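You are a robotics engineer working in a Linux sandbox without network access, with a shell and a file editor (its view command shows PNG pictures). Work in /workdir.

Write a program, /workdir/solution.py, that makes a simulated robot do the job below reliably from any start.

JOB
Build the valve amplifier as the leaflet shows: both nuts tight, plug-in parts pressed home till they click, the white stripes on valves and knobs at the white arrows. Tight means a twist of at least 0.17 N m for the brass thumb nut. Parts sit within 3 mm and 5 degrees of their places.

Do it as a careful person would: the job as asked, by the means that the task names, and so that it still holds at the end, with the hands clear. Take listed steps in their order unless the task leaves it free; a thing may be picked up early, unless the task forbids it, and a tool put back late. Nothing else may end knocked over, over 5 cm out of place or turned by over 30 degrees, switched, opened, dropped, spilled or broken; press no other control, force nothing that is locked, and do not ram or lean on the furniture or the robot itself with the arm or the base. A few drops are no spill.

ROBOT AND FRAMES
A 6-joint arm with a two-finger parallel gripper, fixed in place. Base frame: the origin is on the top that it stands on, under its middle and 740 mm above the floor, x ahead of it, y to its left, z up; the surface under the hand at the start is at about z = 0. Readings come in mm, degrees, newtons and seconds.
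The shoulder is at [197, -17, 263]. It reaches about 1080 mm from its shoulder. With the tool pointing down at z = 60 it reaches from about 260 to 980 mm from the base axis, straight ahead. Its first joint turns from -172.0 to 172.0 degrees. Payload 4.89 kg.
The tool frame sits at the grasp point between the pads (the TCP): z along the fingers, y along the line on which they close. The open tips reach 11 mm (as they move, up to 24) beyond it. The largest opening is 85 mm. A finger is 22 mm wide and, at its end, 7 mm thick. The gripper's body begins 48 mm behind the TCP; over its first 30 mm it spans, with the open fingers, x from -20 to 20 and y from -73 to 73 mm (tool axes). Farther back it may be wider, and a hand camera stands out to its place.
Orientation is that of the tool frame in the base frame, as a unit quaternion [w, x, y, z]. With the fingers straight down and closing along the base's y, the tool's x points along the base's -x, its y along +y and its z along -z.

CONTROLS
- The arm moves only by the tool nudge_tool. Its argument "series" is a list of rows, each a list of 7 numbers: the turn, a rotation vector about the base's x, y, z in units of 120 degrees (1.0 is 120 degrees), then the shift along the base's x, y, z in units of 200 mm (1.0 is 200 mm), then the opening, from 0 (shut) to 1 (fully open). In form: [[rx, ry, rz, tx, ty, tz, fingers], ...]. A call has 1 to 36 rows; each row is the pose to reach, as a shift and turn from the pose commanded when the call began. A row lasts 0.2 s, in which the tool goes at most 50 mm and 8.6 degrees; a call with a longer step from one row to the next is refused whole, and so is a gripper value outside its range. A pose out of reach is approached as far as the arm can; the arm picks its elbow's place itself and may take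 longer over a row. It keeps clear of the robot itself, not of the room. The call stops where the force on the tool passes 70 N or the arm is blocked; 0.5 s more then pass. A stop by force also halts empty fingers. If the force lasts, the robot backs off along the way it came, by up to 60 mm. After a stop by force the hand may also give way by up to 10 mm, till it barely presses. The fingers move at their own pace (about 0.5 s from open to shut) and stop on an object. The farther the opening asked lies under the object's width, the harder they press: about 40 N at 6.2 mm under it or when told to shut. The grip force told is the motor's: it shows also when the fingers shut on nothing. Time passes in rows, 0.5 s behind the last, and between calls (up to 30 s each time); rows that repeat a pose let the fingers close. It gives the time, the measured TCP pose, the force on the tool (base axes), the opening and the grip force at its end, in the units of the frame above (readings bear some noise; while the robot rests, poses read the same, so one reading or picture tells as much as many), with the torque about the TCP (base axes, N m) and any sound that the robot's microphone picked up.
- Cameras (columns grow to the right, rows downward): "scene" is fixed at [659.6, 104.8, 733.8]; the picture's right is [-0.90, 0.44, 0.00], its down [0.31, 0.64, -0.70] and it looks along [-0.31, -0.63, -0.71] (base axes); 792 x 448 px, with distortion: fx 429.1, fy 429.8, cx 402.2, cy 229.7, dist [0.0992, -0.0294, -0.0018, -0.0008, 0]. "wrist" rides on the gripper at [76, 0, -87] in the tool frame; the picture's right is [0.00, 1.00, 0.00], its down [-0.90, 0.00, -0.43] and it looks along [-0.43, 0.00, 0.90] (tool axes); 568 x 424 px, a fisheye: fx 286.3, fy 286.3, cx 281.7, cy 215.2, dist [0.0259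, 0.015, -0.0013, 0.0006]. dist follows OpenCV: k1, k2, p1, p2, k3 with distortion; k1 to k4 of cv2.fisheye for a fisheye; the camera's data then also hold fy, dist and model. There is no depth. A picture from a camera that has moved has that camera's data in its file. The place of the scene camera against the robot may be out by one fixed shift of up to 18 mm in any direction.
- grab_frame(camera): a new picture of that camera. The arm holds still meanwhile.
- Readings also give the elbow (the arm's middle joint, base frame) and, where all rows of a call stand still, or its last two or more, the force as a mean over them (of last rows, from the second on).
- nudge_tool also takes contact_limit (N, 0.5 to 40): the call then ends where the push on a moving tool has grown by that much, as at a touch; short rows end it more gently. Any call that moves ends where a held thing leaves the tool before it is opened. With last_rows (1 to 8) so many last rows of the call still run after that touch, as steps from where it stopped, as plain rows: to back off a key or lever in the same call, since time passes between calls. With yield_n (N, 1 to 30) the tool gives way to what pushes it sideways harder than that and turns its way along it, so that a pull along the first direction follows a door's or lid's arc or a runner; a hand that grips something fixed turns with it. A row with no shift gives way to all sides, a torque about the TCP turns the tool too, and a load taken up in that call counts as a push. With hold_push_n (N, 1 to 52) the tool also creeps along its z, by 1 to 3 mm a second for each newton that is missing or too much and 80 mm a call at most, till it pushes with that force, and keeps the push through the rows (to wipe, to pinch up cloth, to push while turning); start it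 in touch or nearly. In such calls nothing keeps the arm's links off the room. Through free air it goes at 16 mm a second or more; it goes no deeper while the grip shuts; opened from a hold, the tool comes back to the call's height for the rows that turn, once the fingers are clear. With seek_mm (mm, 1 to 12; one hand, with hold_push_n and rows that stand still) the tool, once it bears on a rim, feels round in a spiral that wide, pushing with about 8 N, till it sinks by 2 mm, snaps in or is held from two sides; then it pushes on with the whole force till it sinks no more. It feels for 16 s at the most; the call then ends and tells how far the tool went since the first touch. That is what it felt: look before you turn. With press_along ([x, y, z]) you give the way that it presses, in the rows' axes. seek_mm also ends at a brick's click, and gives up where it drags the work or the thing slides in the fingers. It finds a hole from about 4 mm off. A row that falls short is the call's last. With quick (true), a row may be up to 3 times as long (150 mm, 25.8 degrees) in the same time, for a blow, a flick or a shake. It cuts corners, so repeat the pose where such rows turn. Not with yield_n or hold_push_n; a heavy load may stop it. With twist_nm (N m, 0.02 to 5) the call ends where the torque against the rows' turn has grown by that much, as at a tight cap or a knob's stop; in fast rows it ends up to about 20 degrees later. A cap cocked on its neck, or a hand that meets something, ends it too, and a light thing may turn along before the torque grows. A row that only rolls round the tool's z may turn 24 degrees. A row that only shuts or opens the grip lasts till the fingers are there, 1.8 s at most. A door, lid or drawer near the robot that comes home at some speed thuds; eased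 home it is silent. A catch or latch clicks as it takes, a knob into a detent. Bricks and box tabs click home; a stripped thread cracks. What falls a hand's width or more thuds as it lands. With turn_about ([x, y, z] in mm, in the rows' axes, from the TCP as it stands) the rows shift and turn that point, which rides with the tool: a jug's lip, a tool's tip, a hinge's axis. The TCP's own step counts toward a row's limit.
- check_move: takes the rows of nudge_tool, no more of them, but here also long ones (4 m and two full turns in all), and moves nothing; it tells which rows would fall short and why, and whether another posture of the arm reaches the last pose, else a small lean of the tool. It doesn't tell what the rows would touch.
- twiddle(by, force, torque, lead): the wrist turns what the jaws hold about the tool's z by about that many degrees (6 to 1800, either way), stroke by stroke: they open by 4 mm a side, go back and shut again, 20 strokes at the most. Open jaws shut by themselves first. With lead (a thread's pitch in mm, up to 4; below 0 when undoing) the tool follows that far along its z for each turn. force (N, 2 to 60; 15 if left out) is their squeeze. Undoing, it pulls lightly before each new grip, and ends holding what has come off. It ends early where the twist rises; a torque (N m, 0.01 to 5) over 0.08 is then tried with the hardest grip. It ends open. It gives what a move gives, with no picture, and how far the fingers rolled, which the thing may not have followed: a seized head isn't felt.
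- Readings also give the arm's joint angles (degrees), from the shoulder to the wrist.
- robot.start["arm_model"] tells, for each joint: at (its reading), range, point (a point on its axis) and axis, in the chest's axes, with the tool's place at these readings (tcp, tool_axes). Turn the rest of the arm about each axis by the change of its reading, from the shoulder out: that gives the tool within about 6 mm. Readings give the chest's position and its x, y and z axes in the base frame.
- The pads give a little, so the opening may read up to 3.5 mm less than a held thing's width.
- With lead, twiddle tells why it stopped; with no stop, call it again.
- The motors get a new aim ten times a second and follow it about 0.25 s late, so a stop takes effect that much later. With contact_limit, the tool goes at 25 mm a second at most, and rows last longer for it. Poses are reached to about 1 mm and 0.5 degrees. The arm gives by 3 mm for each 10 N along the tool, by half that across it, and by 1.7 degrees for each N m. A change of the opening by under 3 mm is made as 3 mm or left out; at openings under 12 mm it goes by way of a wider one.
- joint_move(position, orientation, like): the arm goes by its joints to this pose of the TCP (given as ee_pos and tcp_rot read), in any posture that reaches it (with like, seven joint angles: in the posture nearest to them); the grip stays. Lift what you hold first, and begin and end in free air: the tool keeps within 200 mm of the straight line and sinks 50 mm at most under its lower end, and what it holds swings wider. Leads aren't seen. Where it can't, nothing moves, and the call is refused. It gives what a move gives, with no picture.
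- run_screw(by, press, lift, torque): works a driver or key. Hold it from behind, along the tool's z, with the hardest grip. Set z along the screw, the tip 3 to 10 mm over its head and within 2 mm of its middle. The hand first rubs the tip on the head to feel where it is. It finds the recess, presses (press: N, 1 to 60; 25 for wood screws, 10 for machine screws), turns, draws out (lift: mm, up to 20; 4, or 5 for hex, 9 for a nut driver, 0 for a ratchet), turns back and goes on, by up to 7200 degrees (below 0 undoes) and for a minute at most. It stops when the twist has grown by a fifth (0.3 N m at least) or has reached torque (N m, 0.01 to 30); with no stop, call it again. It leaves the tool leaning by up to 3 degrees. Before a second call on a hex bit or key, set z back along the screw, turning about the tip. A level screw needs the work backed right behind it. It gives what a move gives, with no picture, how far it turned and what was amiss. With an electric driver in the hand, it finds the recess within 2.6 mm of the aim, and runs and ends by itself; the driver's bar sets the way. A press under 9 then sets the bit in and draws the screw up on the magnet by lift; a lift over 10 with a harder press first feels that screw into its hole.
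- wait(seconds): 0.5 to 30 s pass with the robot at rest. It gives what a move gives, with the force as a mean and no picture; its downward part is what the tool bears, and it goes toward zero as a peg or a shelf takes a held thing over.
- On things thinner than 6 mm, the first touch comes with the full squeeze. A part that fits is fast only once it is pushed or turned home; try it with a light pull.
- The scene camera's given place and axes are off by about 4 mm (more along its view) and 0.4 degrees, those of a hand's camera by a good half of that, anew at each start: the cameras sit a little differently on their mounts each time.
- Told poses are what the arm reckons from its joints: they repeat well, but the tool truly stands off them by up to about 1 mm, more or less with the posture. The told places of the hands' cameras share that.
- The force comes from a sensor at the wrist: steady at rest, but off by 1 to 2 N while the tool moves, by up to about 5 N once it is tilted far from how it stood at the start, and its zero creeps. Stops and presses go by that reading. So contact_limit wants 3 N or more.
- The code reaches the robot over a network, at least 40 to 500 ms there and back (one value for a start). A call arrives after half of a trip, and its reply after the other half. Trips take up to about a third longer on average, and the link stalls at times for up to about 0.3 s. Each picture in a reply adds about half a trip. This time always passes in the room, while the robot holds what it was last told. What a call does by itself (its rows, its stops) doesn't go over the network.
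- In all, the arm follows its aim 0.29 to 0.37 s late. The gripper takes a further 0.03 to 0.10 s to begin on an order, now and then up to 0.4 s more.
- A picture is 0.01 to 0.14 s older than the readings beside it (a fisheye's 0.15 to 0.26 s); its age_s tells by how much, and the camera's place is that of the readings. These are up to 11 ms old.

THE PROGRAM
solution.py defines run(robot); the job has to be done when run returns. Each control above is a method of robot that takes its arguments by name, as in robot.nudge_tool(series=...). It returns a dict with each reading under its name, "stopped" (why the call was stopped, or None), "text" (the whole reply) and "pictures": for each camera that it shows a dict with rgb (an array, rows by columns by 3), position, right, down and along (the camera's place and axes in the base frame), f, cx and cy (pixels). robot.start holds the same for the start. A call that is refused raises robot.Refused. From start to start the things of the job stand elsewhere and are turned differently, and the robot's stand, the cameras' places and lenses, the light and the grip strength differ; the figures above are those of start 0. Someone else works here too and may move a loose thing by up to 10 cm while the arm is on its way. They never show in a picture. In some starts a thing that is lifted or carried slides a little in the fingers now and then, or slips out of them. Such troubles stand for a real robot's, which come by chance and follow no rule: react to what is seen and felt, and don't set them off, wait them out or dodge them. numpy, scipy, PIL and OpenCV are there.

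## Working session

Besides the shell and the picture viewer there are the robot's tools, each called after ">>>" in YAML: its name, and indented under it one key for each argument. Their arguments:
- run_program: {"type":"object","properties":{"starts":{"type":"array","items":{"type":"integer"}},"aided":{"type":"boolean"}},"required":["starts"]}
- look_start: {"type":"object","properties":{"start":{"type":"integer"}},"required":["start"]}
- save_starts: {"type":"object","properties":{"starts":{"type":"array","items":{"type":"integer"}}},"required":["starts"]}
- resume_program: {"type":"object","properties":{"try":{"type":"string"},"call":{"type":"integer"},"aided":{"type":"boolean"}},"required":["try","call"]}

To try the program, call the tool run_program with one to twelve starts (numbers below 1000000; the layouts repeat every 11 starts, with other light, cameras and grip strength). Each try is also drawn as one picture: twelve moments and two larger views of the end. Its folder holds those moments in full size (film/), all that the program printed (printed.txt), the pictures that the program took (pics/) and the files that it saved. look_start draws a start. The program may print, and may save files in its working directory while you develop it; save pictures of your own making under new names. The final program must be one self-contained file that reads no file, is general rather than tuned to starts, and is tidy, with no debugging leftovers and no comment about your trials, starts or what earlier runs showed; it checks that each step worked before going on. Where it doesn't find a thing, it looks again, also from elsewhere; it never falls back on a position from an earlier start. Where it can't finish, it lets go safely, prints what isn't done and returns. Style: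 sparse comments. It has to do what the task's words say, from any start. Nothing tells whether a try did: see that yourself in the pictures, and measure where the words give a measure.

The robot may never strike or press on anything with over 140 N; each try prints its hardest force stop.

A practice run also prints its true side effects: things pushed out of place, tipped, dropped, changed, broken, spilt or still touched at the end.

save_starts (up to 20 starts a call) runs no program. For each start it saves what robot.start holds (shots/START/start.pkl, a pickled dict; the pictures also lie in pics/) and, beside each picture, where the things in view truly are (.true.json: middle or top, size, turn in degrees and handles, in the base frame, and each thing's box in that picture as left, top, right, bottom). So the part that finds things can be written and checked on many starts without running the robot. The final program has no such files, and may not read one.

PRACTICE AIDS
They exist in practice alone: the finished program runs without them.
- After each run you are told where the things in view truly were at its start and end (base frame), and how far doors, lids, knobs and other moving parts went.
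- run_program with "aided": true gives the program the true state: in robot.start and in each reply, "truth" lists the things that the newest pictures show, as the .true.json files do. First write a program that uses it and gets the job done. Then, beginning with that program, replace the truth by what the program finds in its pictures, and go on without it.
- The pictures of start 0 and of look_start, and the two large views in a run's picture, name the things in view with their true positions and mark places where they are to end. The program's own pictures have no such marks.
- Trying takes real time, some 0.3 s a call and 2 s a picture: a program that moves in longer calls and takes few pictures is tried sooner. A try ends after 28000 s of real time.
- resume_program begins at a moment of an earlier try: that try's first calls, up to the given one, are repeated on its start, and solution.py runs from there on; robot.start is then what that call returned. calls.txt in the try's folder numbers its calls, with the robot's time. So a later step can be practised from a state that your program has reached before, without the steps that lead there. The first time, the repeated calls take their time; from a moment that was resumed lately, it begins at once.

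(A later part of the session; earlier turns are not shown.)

View /tmp/z.png

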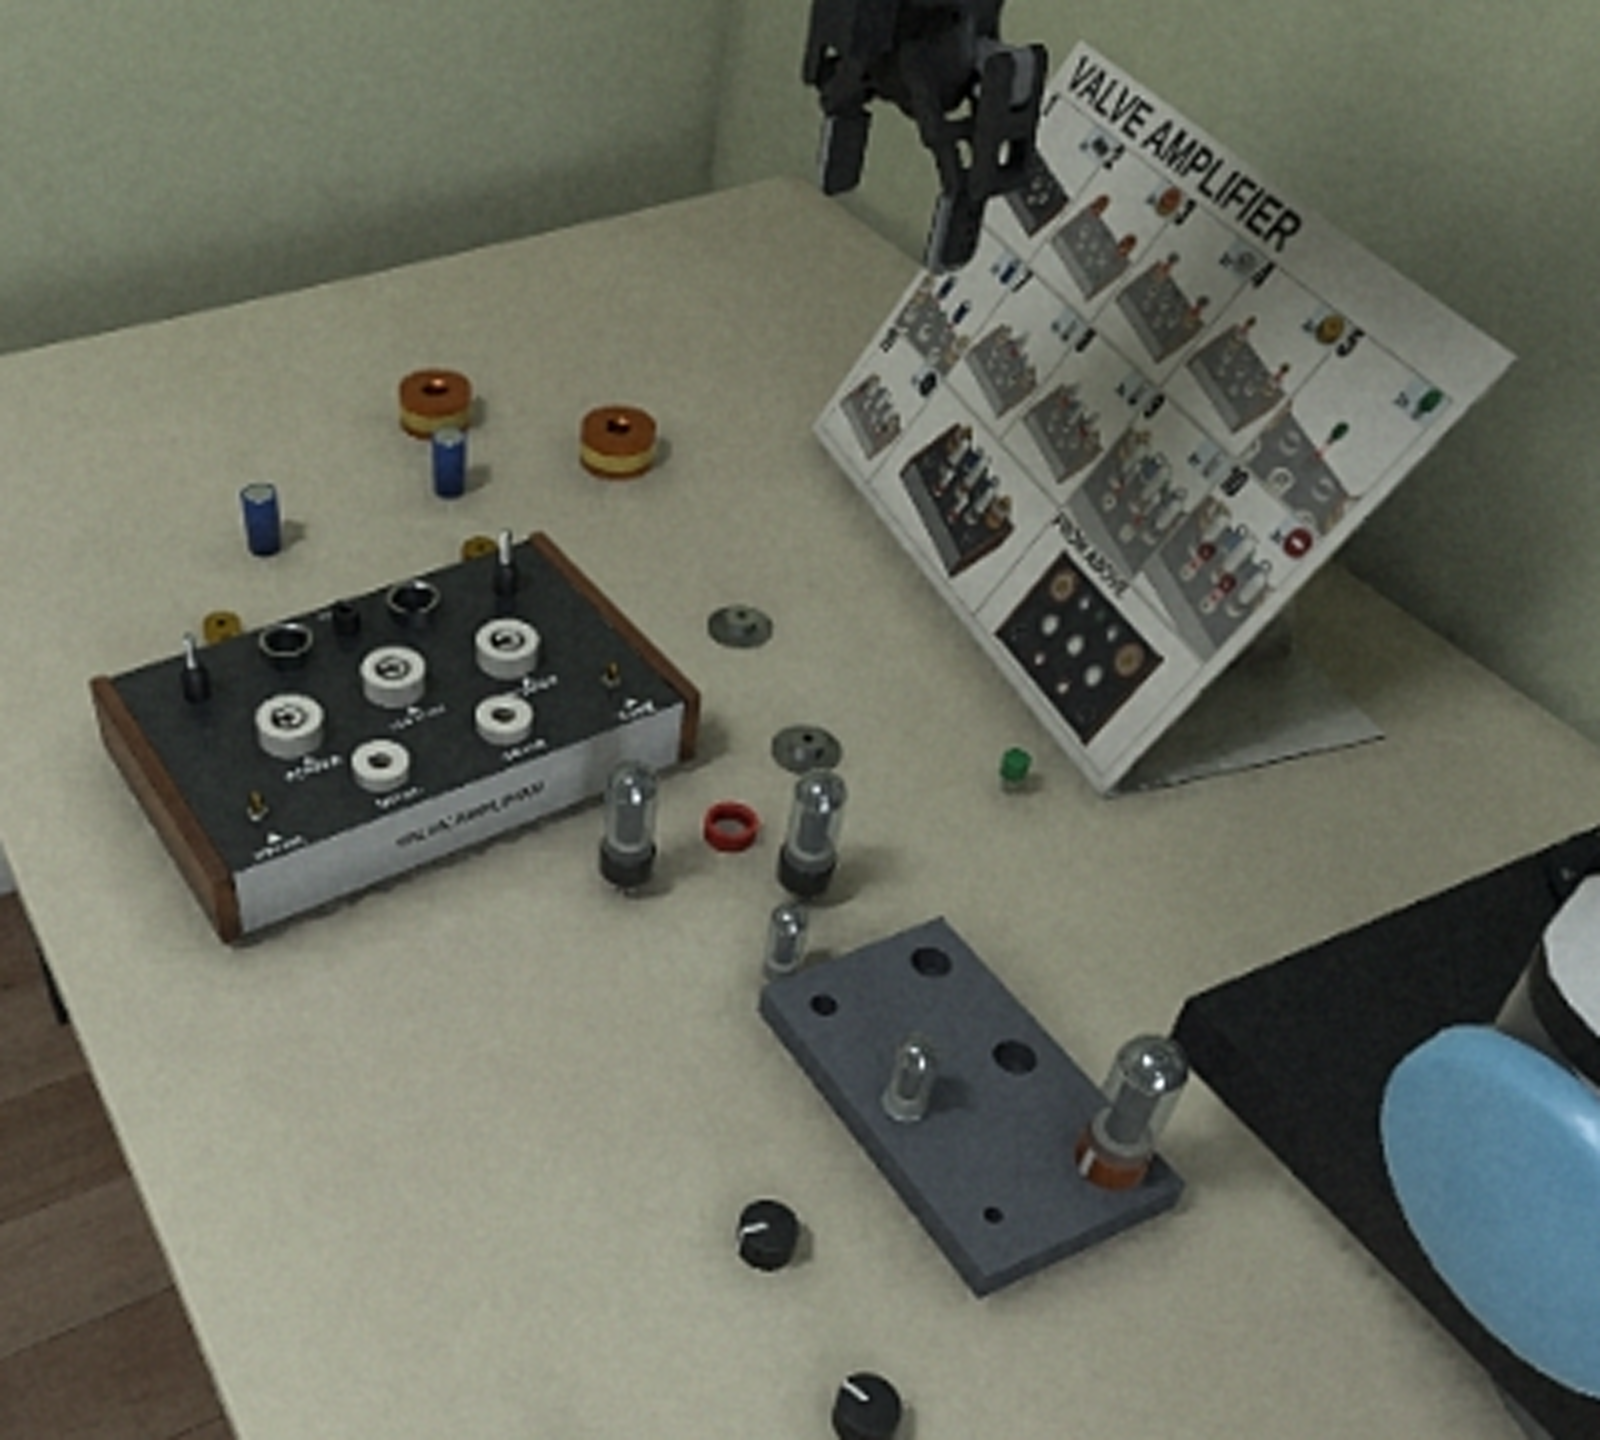

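View /tmp/sc_a.png

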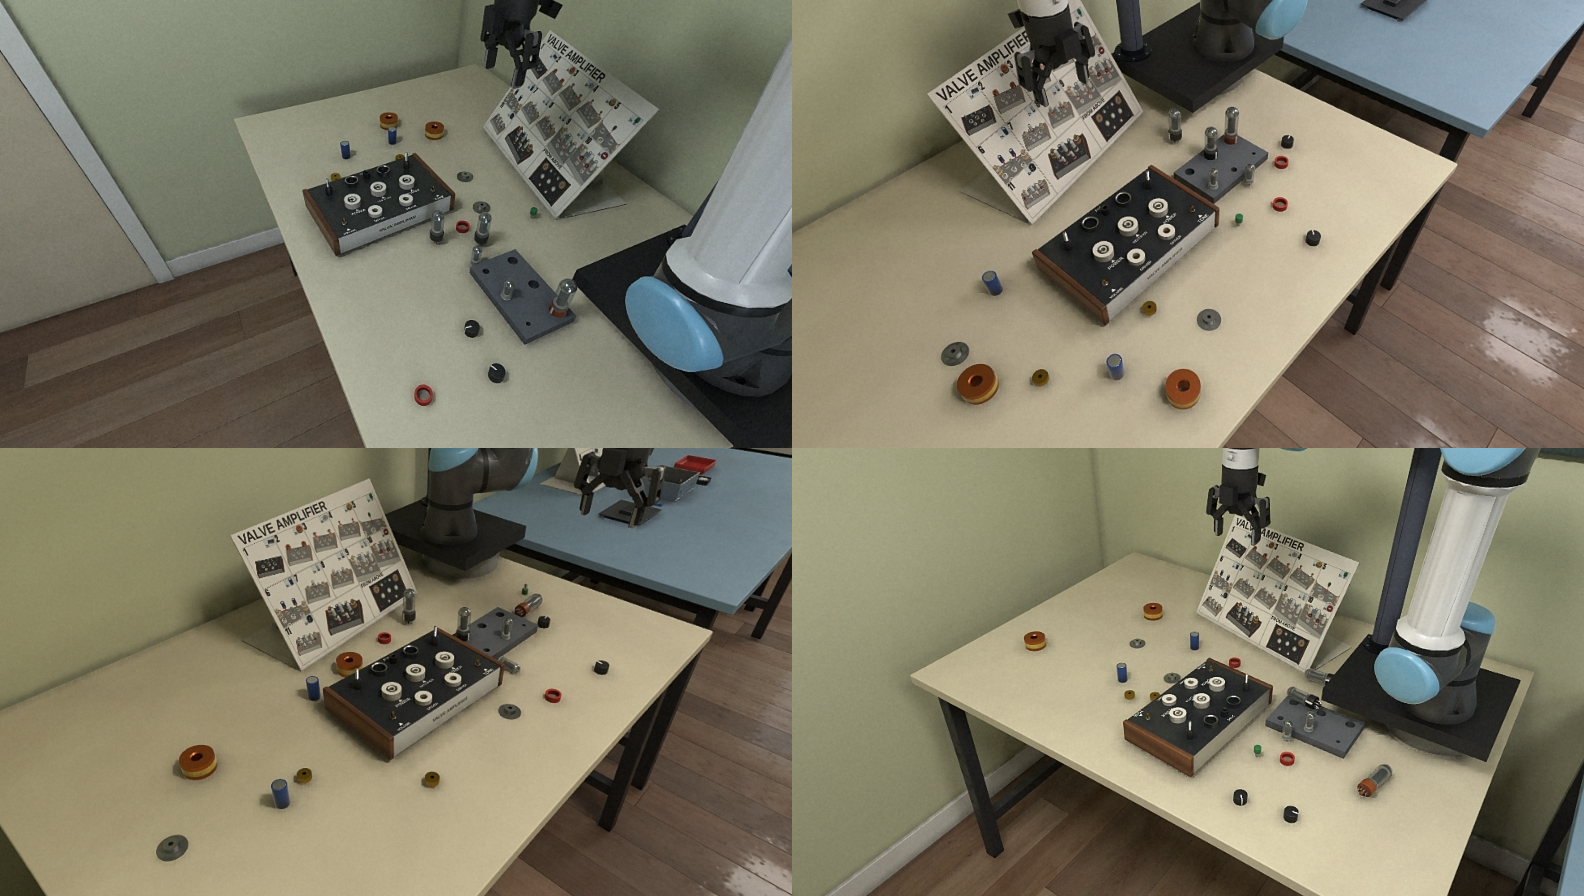

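View /tmp/sc_b.png

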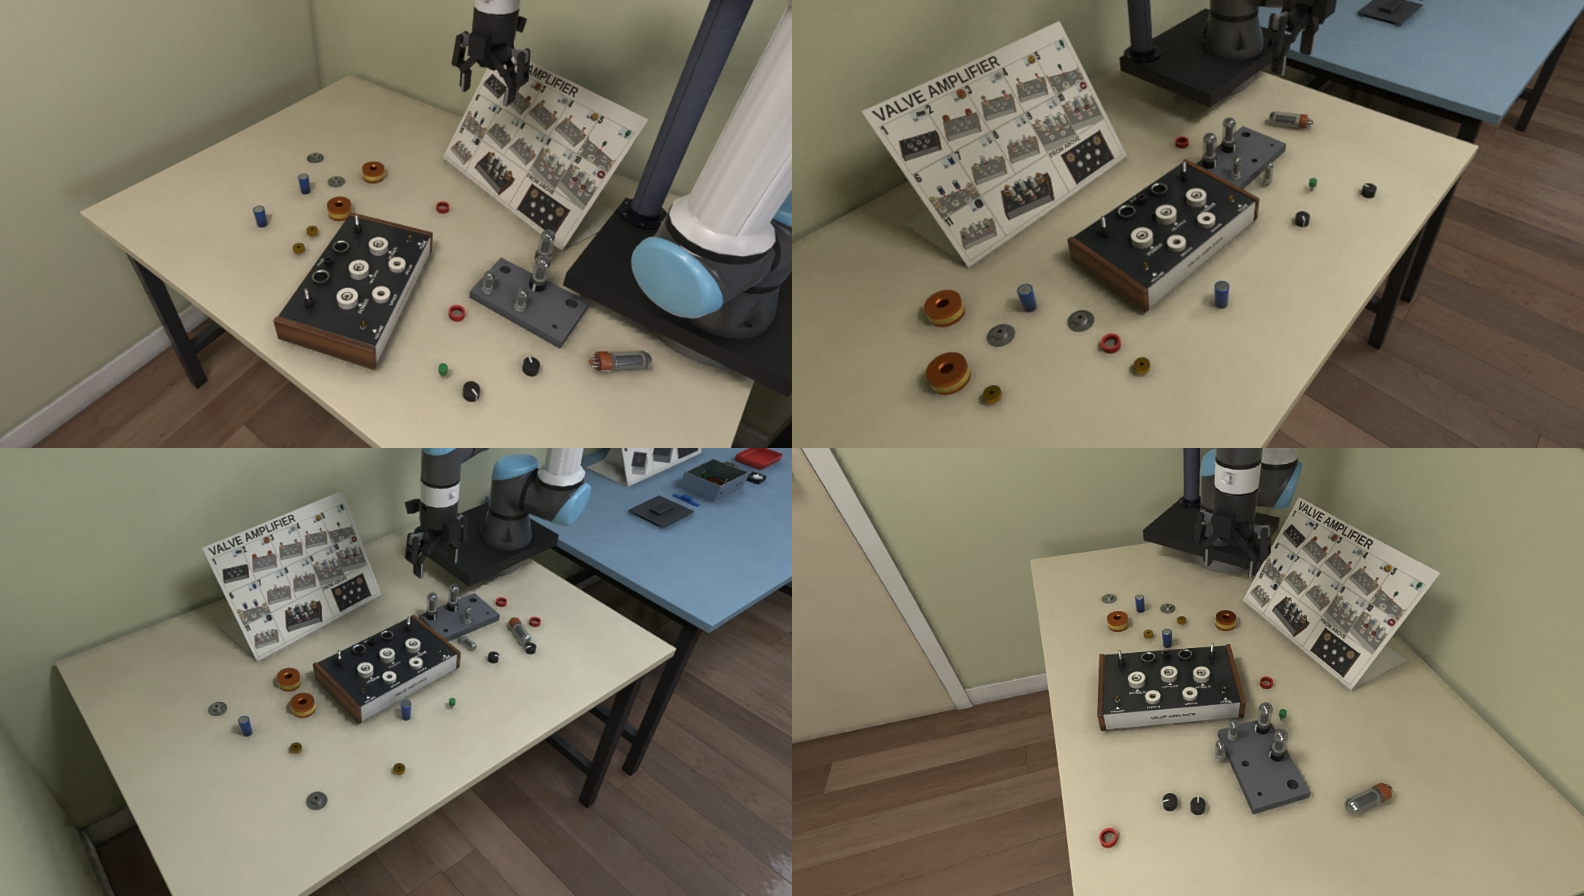

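View /tmp/sc_c.png

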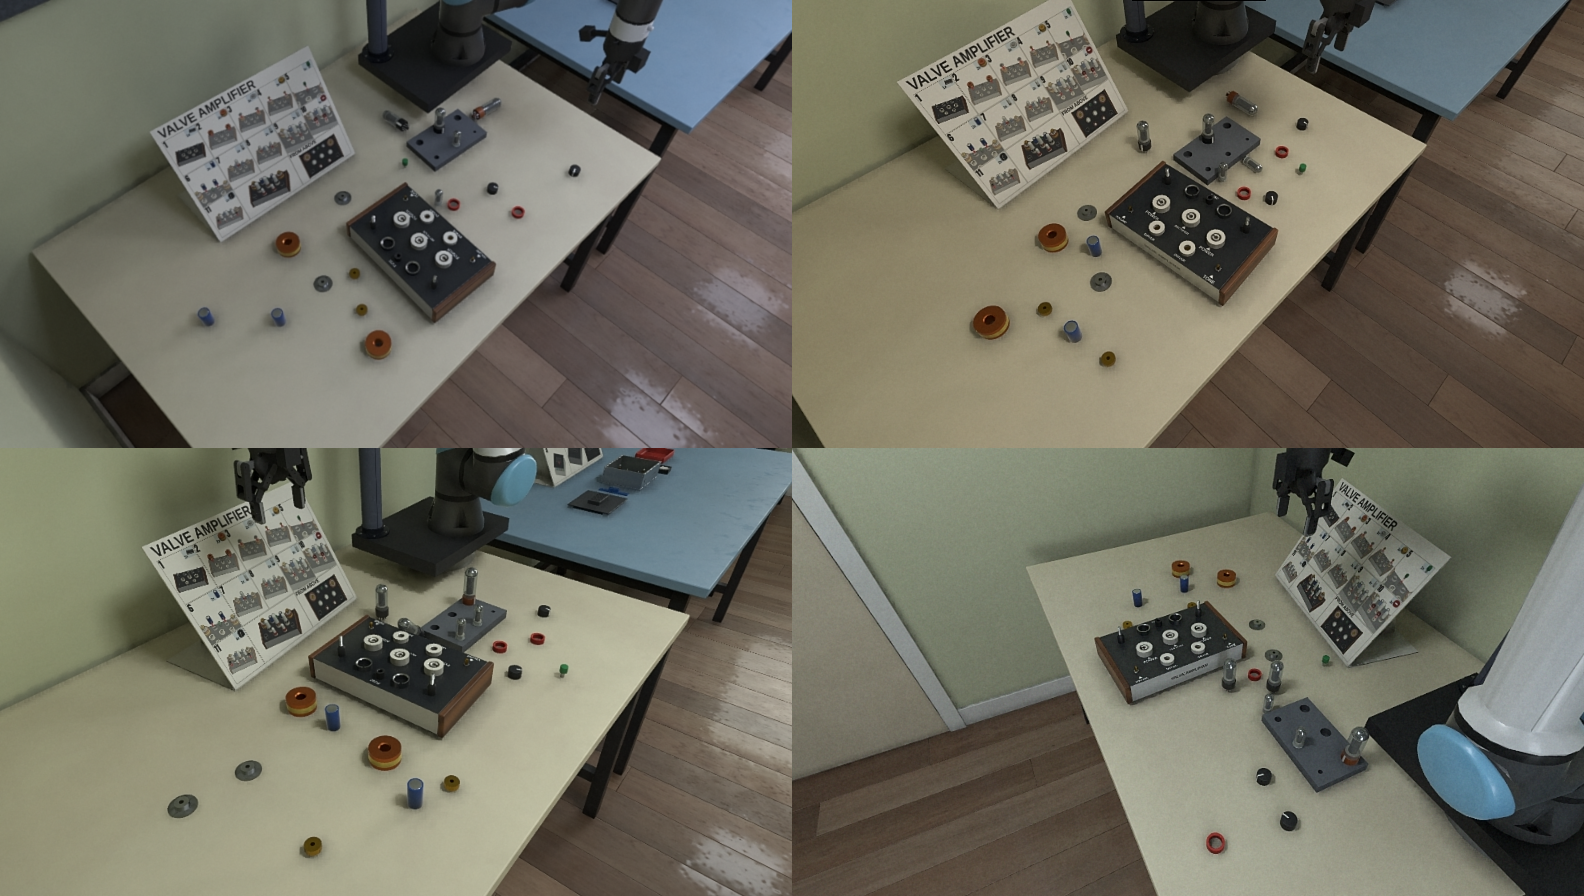

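>>> look_start:
  start: 3

```text
clock: 0.0
ee_pos: [91.0, -488.2, 373.1]
tcp_rot: [0.0, 0.0, 1.0, 0.0]
contact_force: [0.0, 0.0, 0.0]
ft_torque: [0.0, 0.0, 0.0]
opening: 85.2
gripper_force: 0.0
joint angles: [-102.3, -2.0, 0.0, 102.7, 100.7, 90.0, -102.3]
elbow: [70.1, 13.0, 688.0]
chest position: [0.1, 0.1, 262.8]
chest axes: [[1.0, 0.0, 0.0], [0.0, 1.0, 0.0], [0.0, 0.0, 1.0]]
pictures: runs/002_start3/pics/000_scene.png, runs/002_start3/pics/000_wrist.png
```

View /workdir/runs/002_start3/pics/000_wrist.png

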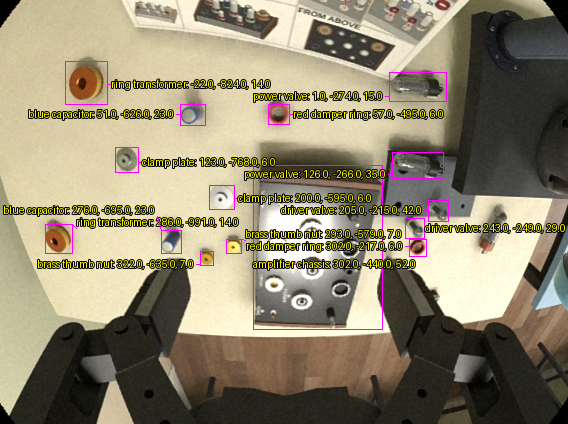

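```bash
cd /workdir; python3 -c "
import cv2, numpy as np
ims=[cv2.imread(f'shots/{i}/pics/000_wrist.png') for i in [1,2,4,5,6,7,8,9,10]]
cv2.imwrite(f'/tmp/w.png',np.vstack([np.hstack(ims[k:k+3]) for k in (0,3,6)]))
"; ls runs runs/*
```

```text
runs:
002_start3

runs/002_start3:
pics
```

View /tmp/w.png

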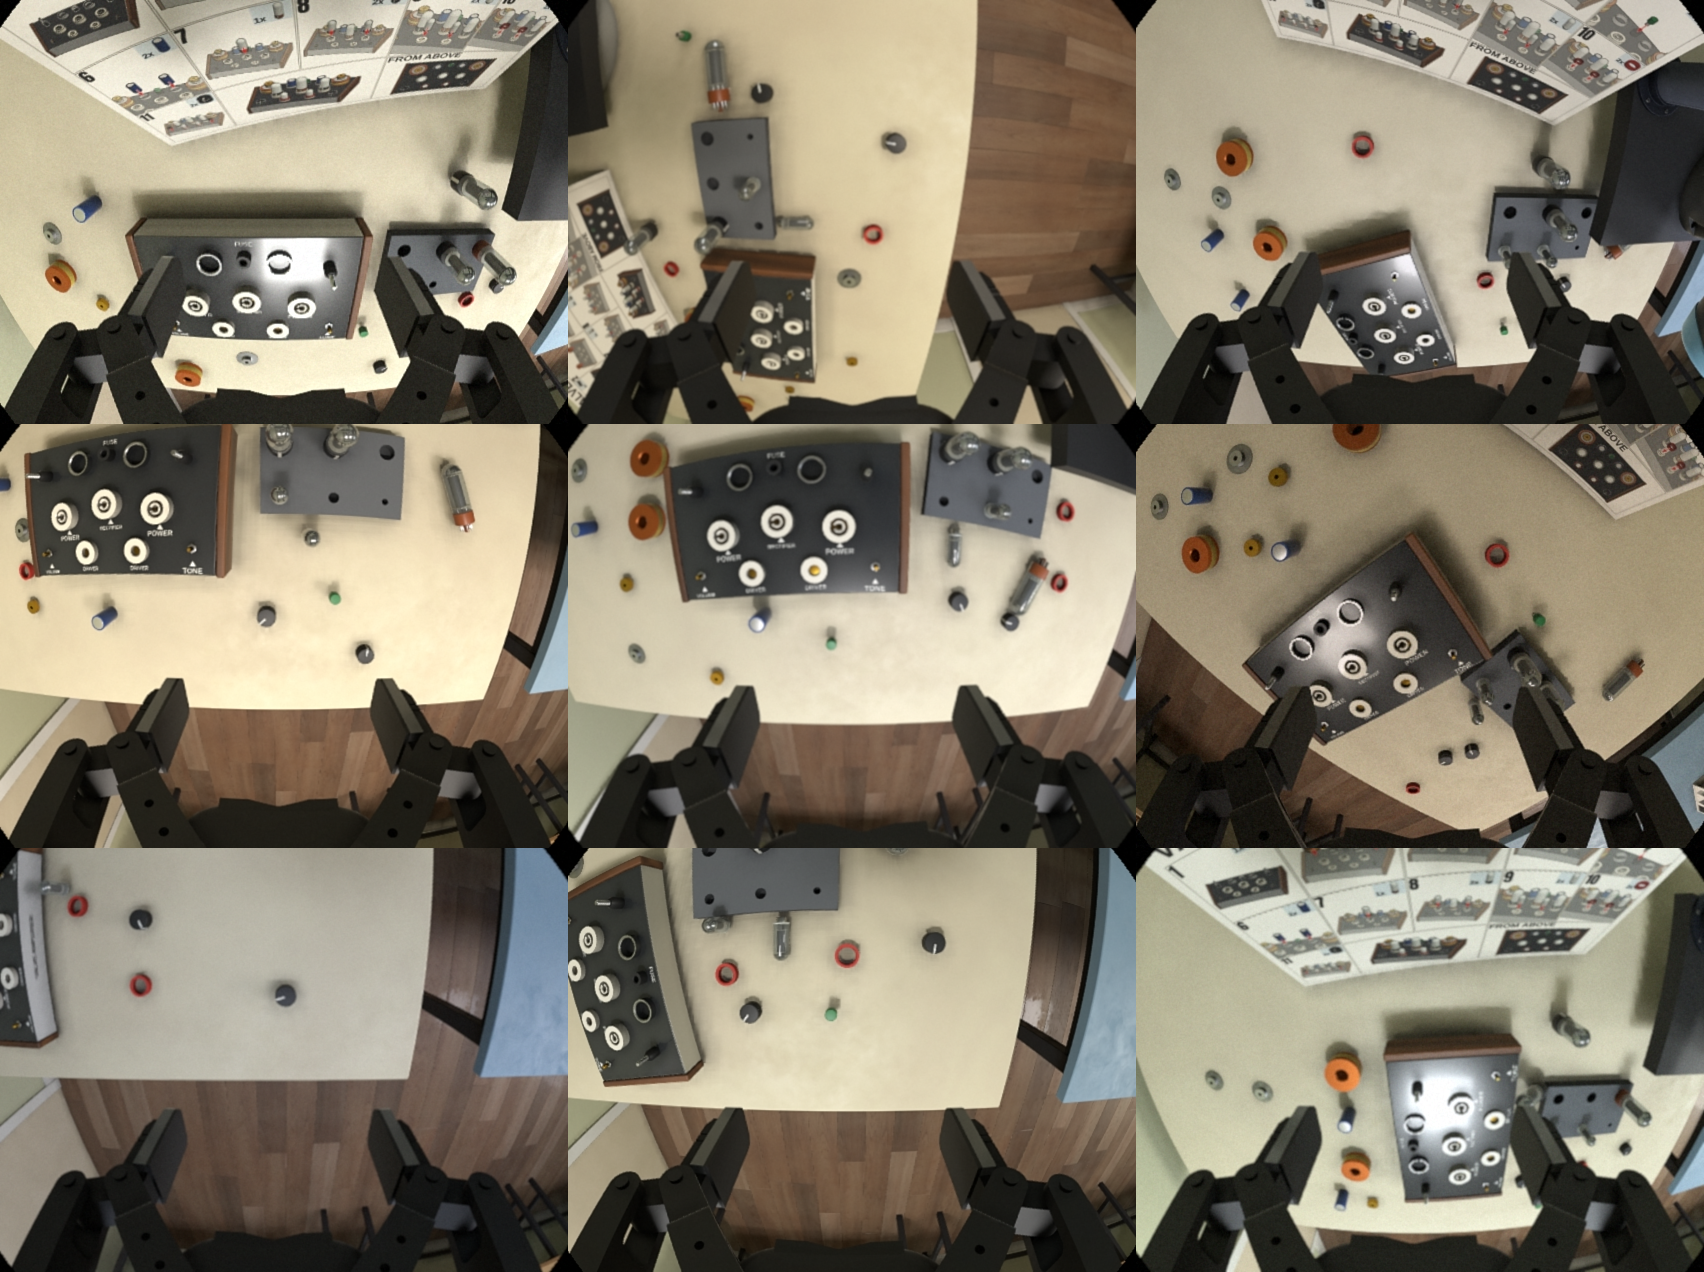

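```bash
mkdir -p /workdir/dev; cd /workdir/dev; cat > geo.py <<'E'
import numpy as np, cv2
from scipy.spatial.transform import Rotation as Rot

def unit(v):
    v=np.asarray(v,float); return v/np.linalg.norm(v)
class Cam:
    def __init__(s,p):
        s.rgb=p.get('rgb'); s.pos=np.array(p['position'],float)
        R=np.array([p['right'],p['down'],p['along']],float).T
        u,_,v=np.linalg.svd(R); s.R=u@v
        s.K=np.array([[p['f'],0,p['cx']],[0,p['fy'],p['cy']],[0,0,1.]]); s.d=np.array(p['dist'],float); s.fish=p['model']=='fisheye'
    def project(s,P):
        P=np.asarray(P,float); c=(P-s.pos)@s.R
        if s.fish:
            r=np.hypot(c[...,0],c[...,1])+1e-9; t=np.arctan2(r,c[...,2]); t2=t*t
            k=t*(1+t2*(s.d[0]+t2*(s.d[1]+t2*(s.d[2]+t2*s.d[3]))))/r
            x,y=c[...,0]*k,c[...,1]*k
        else:
            a,b=c[...,0]/c[...,2],c[...,1]/c[...,2]; r2=a*a+b*b
            k=1+r2*(s.d[0]+r2*(s.d[1]+r2*s.d[4]))
            x=a*k+2*s.d[2]*a*b+s.d[3]*(r2+2*a*a); y=b*k+s.d[2]*(r2+2*b*b)+2*s.d[3]*a*b
        return np.stack([x*s.K[0,0]+s.K[0,2],y*s.K[1,1]+s.K[1,2]],-1)
    def ray(s,uv):
        uv=np.asarray(uv,float); sh=uv.shape[:-1]; q=uv.reshape(-1,1,2)
        n=(cv2.fisheye.undistortPoints(q,s.K,s.d) if s.fish else cv2.undistortPoints(q,s.K,s.d)).reshape(-1,2)
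        d=np.c_[n,np.ones(len(n))]@s.R.T
        return (d/np.linalg.norm(d,axis=1,keepdims=True)).reshape(*sh,3)
    def plane(s,uv,z):
        d=s.ray(uv); return s.pos+d*((z-s.pos[2])/d[...,2])[...,None]
E
python3 - <<'E'
import sys; sys.path.insert(0,'/workdir/dev')
from geo import *
import pickle
d=pickle.load(open('/workdir/shots/0/start.pkl','rb'))
c=Cam(d['pictures']['scene'])
for uv in [(280+1108/4,20+793/4),(280+815/4,20+430/4),(280+1385/4,20+738/4),(280+780/4,20+178/4),(235,118)]:
    print(uv,c.plane(uv,0))
a=c.plane((280+1108/4,20+793/4),0); b=c.plane((280+815/4,20+430/4),0)
e=unit(b-a)
for p,uv in ((a,(280+1518/4,20+357/4)),(b,(280+1080/4,20+42/4))):
    r=c.ray(uv); t=((p-c.pos)@e)/(r@e); print(c.pos+t*r)
E
```

```text
(557.0, 218.25) [ -10.68441064 -413.25765515    0.        ]
(483.75, 127.5) [-7.46865300e+01 -8.29763591e+02  1.13686838e-13]
(626.25, 204.5) [-193.05434257 -378.11871776    0.        ]
(475.0, 64.5) [ -278.45417804 -1201.37395393     0.        ]
(235, 118) [  601.4895173  -1210.36170792     0.        ]
[-160.61680381 -390.21838944  261.73520156]
[-223.05443481 -806.96473117  263.23605466]
```

```bash
cd /workdir/dev; cat > base.py <<'E'
import pickle, time
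def quatR(q): return Rot.from_quat([q[1],q[2],q[3],q[0]]).as_matrix()
def Rz(a): return Rot.from_euler('z',a,degrees=True).as_matrix()
def down(yaw): return Rz(yaw)@np.diag([1.,-1.,-1.])
CAM_AT=np.array([76.,0,-87]); 
CAM_R=np.array([[0,1,0],[-0.902,0,-0.4314],[-0.4314,0,0.902]]).T
class Arm:
    def __init__(s,robot):
        s.r=robot; s.take(robot.start); s.grip=1.0; s.n=0
    def take(s,d):
        s.d=d
        if 'ee_pos' in d: s.p=np.array(d['ee_pos'],float); s.R=quatR(d['tcp_rot'])
        return d
    def go(s,p=None,R=None,grip=None,step=45,hold=0,**kw):
        p=s.p if p is None else np.array(p,float); R=s.R if R is None else R
        if grip is not None: s.grip=grip
        rv=Rot.from_matrix(R@s.R.T).as_rotvec(degrees=True); dp=p-s.p
        n=int(max(1,np.ceil(np.linalg.norm(dp)/step),np.ceil(np.linalg.norm(rv)/8.3)))
        rows=[[*(rv*k/n/120),*(dp*k/n/200),s.grip] for k in list(range(1,n+1))+[n]*hold]
        rows=[[float(x) for x in r] for r in rows]
        return s.take(s.r.nudge_tool(series=rows,**kw))
    def snap(s,name,cam='wrist'):
        d=s.r.grab_frame(camera=cam)
        pickle.dump({k:v for k,v in d.items()},open(f'{name}.pkl','wb'))
        return d
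E
cat > t1.py <<'E'
def run(robot):
    a=Arm(robot)
    o=np.array([-75,-830,0.]); ex=unit(np.array([-11,-413,0.])-o); ey=unit(np.array([-223,-807,263.])-o); n=np.cross(ex,ey)
    print(n)
    Rc=np.array([-ex,ey,-n]).T
    R=Rc@CAM_R.T
    print(R)
    d=a.go(a.p+[100,-50,0]); print(d['text'], d.keys(), d['pictures'].keys())
    d=a.go(a.p,down(0)); print(d['text'])
    k=0
    for (u,v,dist) in [(210,230,300),(90,250,170),(210,250,170),(330,250,170),(330,170,170),(210,170,170),(90,170,170),(90,120,170),(210,120,170),(330,120,170)]:
        c=o+ex*u+ey*v+n*dist
        p=c-R@CAM_AT
        d=a.go(p,R); print(p,d['ee_pos'],d['stopped'])
        d=a.snap(f'l{k}'); k+=1
    print(d['text'],d.keys())
E
cat geo.py base.py t1.py > ../solution.py
```

```text
(no output)
```

>>> run_program:
  starts: [0]
  aided: true

```text
start 0: the program ran to its end; ended at 26 s after 22 calls; force stops 0; side effects: none; picture: runs/003_start0/film.png
truly, at the start (base frame, mm): amplifier chassis middle [371.0, -625.0, 52.0], turned -177.0 degrees; ring transformer middle [190.0, -965.0, 14.0], turned -25.0 degrees; clamp plate middle [140.0, -522.0, 6.0], turned -172.0 degrees; ring transformer middle [89.0, -858.0, 14.0], turned -10.0 degrees; clamp plate middle [112.0, -644.0, 6.0], turned -136.0 degrees; red damper ring middle [493.0, -166.0, 6.0], turned -84.0 degrees; red damper ring middle [221.0, -481.0, 6.0], turned 99.0 degrees; brass thumb nut middle [429.0, -784.0, 7.0], turned -50.0 degrees; brass thumb nut middle [238.0, -785.0, 7.0], turned -158.0 degrees; power valve middle [297.0, -472.0, 46.0], turned 20.0 degrees; driver valve middle [255.0, -374.0, 29.0], turned 103.0 degrees; blue capacitor middle [367.0, -868.0, 23.0], turned -78.0 degrees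; black knob middle [351.0, -237.0, 9.0], turned 80.0 degrees; power valve middle [209.0, -422.0, 46.0], turned -73.0 degrees; driver valve middle [255.0, -265.0, 42.0], turned 90.0 degrees; blue capacitor middle [219.0, -876.0, 23.0], turned -107.0 degrees
truly, at the end (base frame, mm): amplifier chassis middle [371.0, -625.0, 52.0], turned -177.0 degrees; ring transformer middle [190.0, -965.0, 14.0], turned -25.0 degrees; clamp plate middle [140.0, -522.0, 6.0], turned -172.0 degrees; ring transformer middle [89.0, -858.0, 14.0], turned -10.0 degrees; clamp plate middle [112.0, -644.0, 6.0], turned -136.0 degrees; red damper ring middle [493.0, -166.0, 6.0], turned -84.0 degrees; red damper ring middle [221.0, -481.0, 6.0], turned 99.0 degrees; brass thumb nut middle [429.0, -784.0, 7.0], turned -50.0 degrees; brass thumb nut middle [238.0, -785.0, 7.0], turned -158.0 degrees; power valve middle [297.0, -472.0, 46.0], turned 20.0 degrees; driver valve middle [255.0, -374.0, 29.0], turned 103.0 degrees; blue capacitor middle [367.0, -868.0, 23.0], turned -78.0 degrees; black knob middle [351.0, -237.0, 9.0], turned 80.0 degrees; power valve middle [209.0, -422.0, 46.0], turned -73.0 degrees; driver valve middle [255.0, -265.0, 42.0], turned 90.0 degrees; blue capacitor middle [219.0, -876.0, 23.0], turned -107.0 degrees
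[ 0.85890993 -0.13182311  0.49486921]
[[ 0.81161213 -0.15170094 -0.56378197]
 [-0.12541445 -0.98842644  0.08612093]
 [-0.57032163  0.         -0.82124438]]
clock: 1.4
ee_pos: [228.8, -596.0, 334.5]
tcp_rot: [-0.002, 0.002, 1.0, 0.0]
contact_force: [0.1, -0.2, 0.2]
ft_torque: [0.01, 0.0, -0.01]
opening: 85.0
gripper_force: 0.1
joint angles: [-86.6, 17.0, 0.0, 86.7, 103.7, 90.2, -86.5]
elbow: [73.9, -124.0, 669.9]
joints allow a turn about the tool's z of: [260.0, -80.0]
chest position: [-0.0, -0.1, 262.9]
chest axes: [[1.0, 0.0001, 0.0], [-0.0001, 1.0, 0.0], [0.0, 0.0, 1.0]] dict_keys(['stopped', 'text', 'clock', 'ee_pos', 'tcp_rot', 'contact_force', 'ft_torque', 'opening', 'gripper_force', 'joint angles', 'elbow', "joints allow a turn about the tool's z of", 'chest position', 'chest axes', 'truth', 'pictures']) dict_keys([])
clock: 6.7
ee_pos: [228.7, -596.2, 334.5]
tcp_rot: [-0.002, 1.0, 0.001, -0.001]
contact_force: [-0.1, -0.6, -0.3]
ft_torque: [0.05, -0.03, -0.02]
opening: 85.0
gripper_force: 0.1
joint angles: [-86.6, 17.1, 0.0, 86.5, 103.5, 90.1, 93.3]
elbow: [74.2, -124.1, 669.0]
joints allow a turn about the tool's z of: [80.0, -260.0]
chest position: [-0.0, -0.1, 262.9]
chest axes: [[1.0, 0.0, 0.0], [0.0, 1.0, 0.0], [0.0, 0.0, 1.0]]
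[  -8.67147479 -627.4748995   320.21934911] [-8.7, -627.1, 320.5] None
[-148.31388712 -727.42920207  273.26569179] [-147.9, -727.9, 273.1] None
[-130.10977429 -608.81802942  273.26569179] [-130.4, -608.4, 273.2] None
[-111.90566146 -490.20685678  273.26569179] [-111.1, -490.0, 273.0] None
[ -72.78562739 -496.28632153  203.74833394] [-73.7, -496.5, 204.0] None
[ -90.98974021 -614.89749418  203.74833394] [-90.9, -614.8, 203.9] None
[-109.19385304 -733.50866682  203.74833394] [-108.9, -733.6, 203.4] None
[ -84.74383174 -737.30833229  160.29998529] [-84.5, -737.4, 160.2] None
[ -66.53971892 -618.69715965  160.29998529] [-67.1, -618.5, 160.7] None
[ -48.33560609 -500.085987    160.29998529] [-47.9, -500.6, 160.4] None
taken dict_keys(['stopped', 'text', 'taken', 'truth', 'pictures'])
```

```bash
cd /workdir; ls -R runs/003_start0; cat runs/003_start0/calls.txt | cut -c1-200; python3 -c "
import cv2, numpy as np, glob
f=sorted(glob.glob('runs/003_start0/pics/*wrist.png'))
print(f)
ims=[cv2.imread(i)[::-1,::-1] for i in f[-10:]]
cv2.imwrite('/tmp/l0.png',cv2.resize(ims[0],None,fx=2.5,fy=2.5,interpolation=cv2.INTER_CUBIC))
ims=ims[1:]
cv2.imwrite(f'/tmp/w.png',np.vstack([np.hstack(ims[k:k+3]) for k in (0,3,6)]))
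"
```

```text
runs/003_start0:
calls.txt
film
film.png
l0.pkl
l1.pkl
l2.pkl
l3.pkl
l4.pkl
l5.pkl
l6.pkl
l7.pkl
l8.pkl
l9.pkl
pics
printed.txt
solution.py

runs/003_start0/film:
00_0s.png
01_0s.png
02_7s.png
03_7s.png
04_13s.png
05_13s.png
06_18s.png
07_18s.png
08_23s.png
09_23s.png
10_26s.png
11_26s.png

runs/003_start0/pics:
000_scene.json
000_scene.png
000_wrist.json
000_wrist.png
005_wrist.json
005_wrist.png
007_wrist.json
007_wrist.png
010_wrist.json
010_wrist.png
012_wrist.json
012_wrist.png
014_wrist.json
014_wrist.png
017_wrist.json
017_wrist.png
019_wrist.json
019_wrist.png
021_wrist.json
021_wrist.png
024_wrist.json
024_wrist.png
026_wrist.json
026_wrist.png
1 1.4 s nudge_tool
2 6.7 s nudge_tool
3 8.8 s nudge_tool
4 9.1 s grab_frame
5 10.9 s nudge_tool
6 11.1 s grab_frame
7 12.7 s nudge_tool
8 13.0 s grab_frame
9 14.6 s nudge_tool
10 14.8 s grab_frame
11 16.2 s nudge_tool
12 16.4 s grab_frame
13 18.1 s nudge_tool
14 18.3 s grab_frame
15 19.9 s nudge_tool
16 20.1 s grab_frame
17 21.6 s nudge_tool
18 21.8 s grab_frame
19 23.4 s nudge_tool
20 23.6 s grab_frame
21 25.2 s nudge_tool
22 25.5 s grab_frame
['runs/003_start0/pics/000_wrist.png', 'runs/003_start0/pics/005_wrist.png', 'runs/003_start0/pics/007_wrist.png', 'runs/003_start0/pics/010_wrist.png', 'runs/003_start0/pics/012_wrist.png', 'runs/003_start0/pics/014_wrist.png', 'runs/003_start0/pics/017_wrist.png', 'runs/003_start0/pics/019_wrist.png', 'runs/003_start0/pics/021_wrist.png', 'runs/003_start0/pics/024_wrist.png', 'runs/003_start0/pics/026_wrist.png']
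```

View /tmp/w.png

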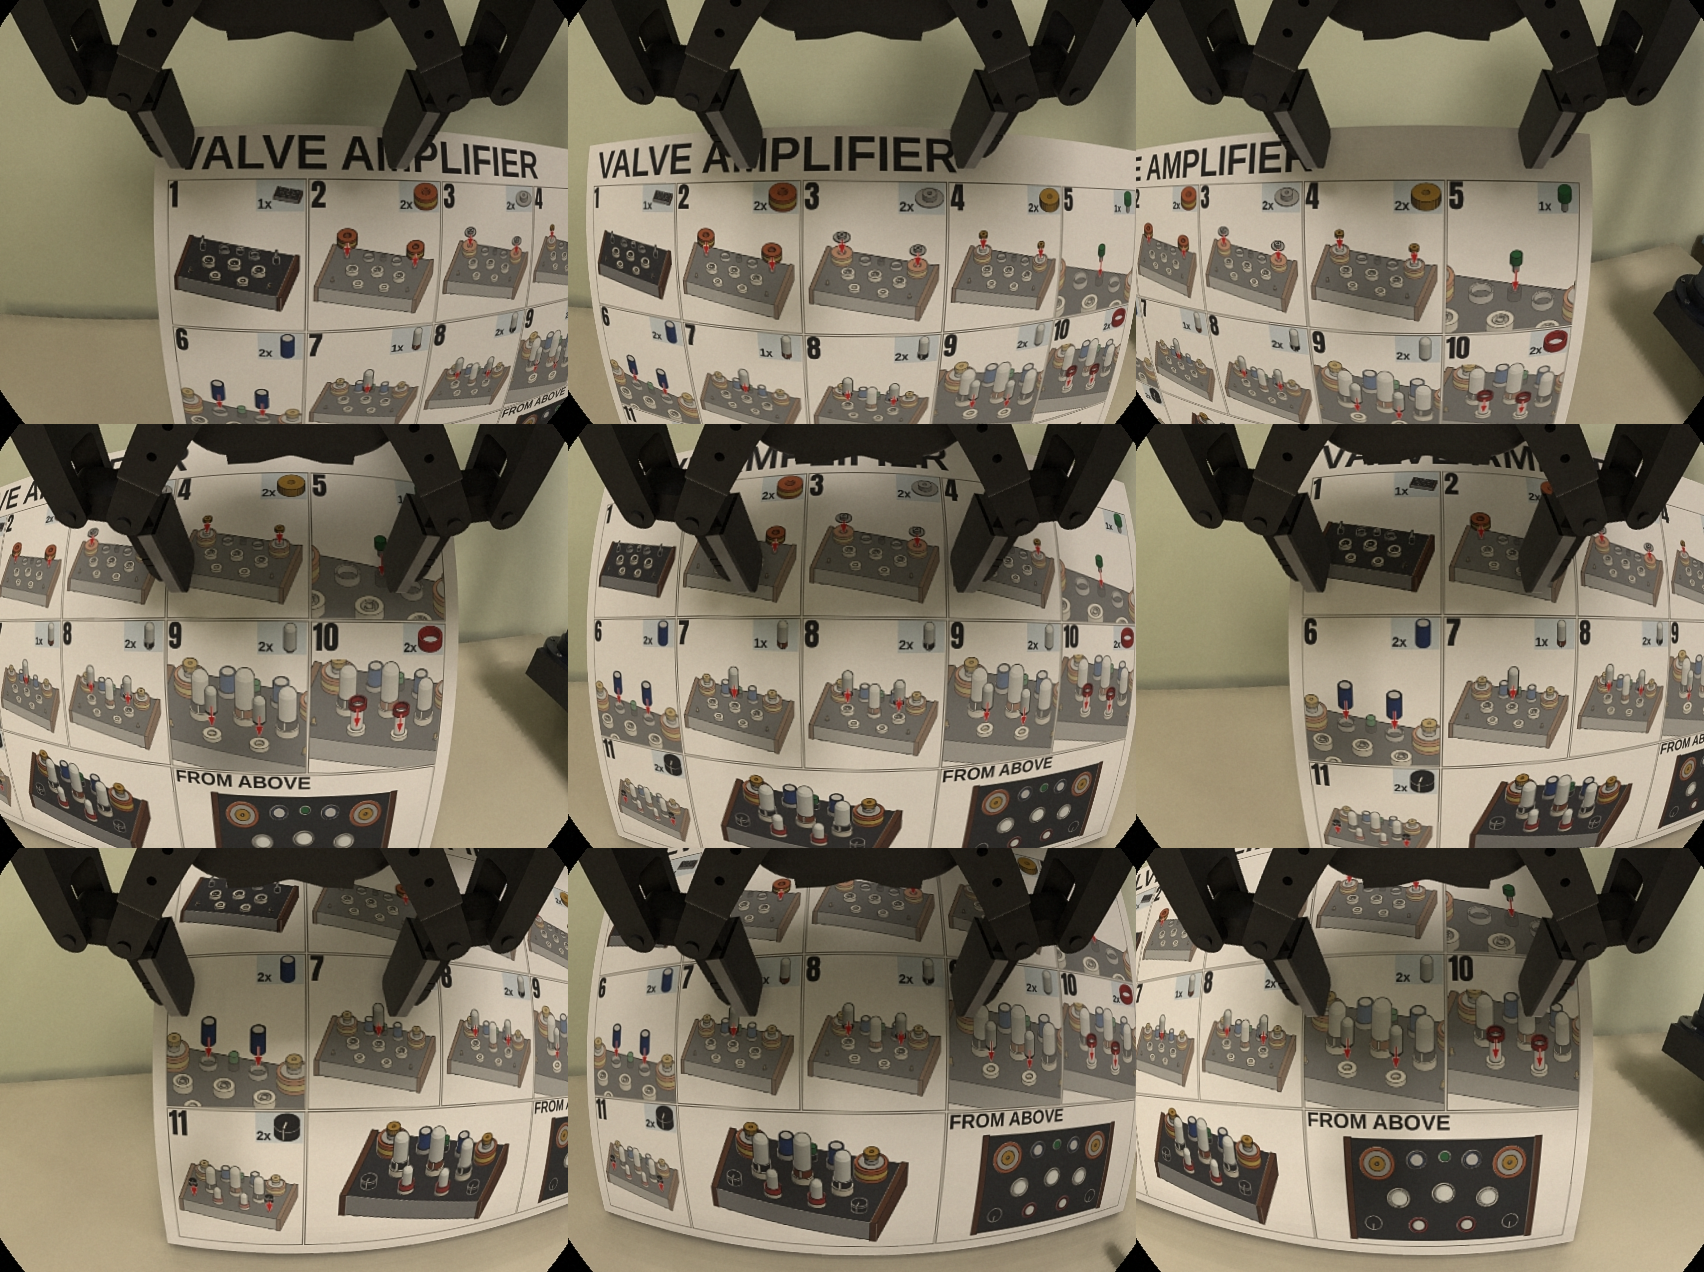

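```bash
cd /workdir; python3 -c "
import cv2, numpy as np, glob
f=sorted(glob.glob('runs/003_start0/pics/*wrist.png'))
ims=[cv2.imread(i)[::-1,::-1] for i in f[-9:]]
z=lambda im,x,y: cv2.resize(im[y:y+160,x:x+280],None,fx=3,fy=3,interpolation=cv2.INTER_CUBIC)
cv2.imwrite('/tmp/w.png',np.vstack([np.hstack([z(ims[1],100,175),z(ims[2],165,175)]),np.hstack([z(ims[5],160,190),z(ims[3],165,190)]),np.hstack([z(ims[7],110,250),z(ims[8],165,250)])]))
"
```

```text
(no output)
```

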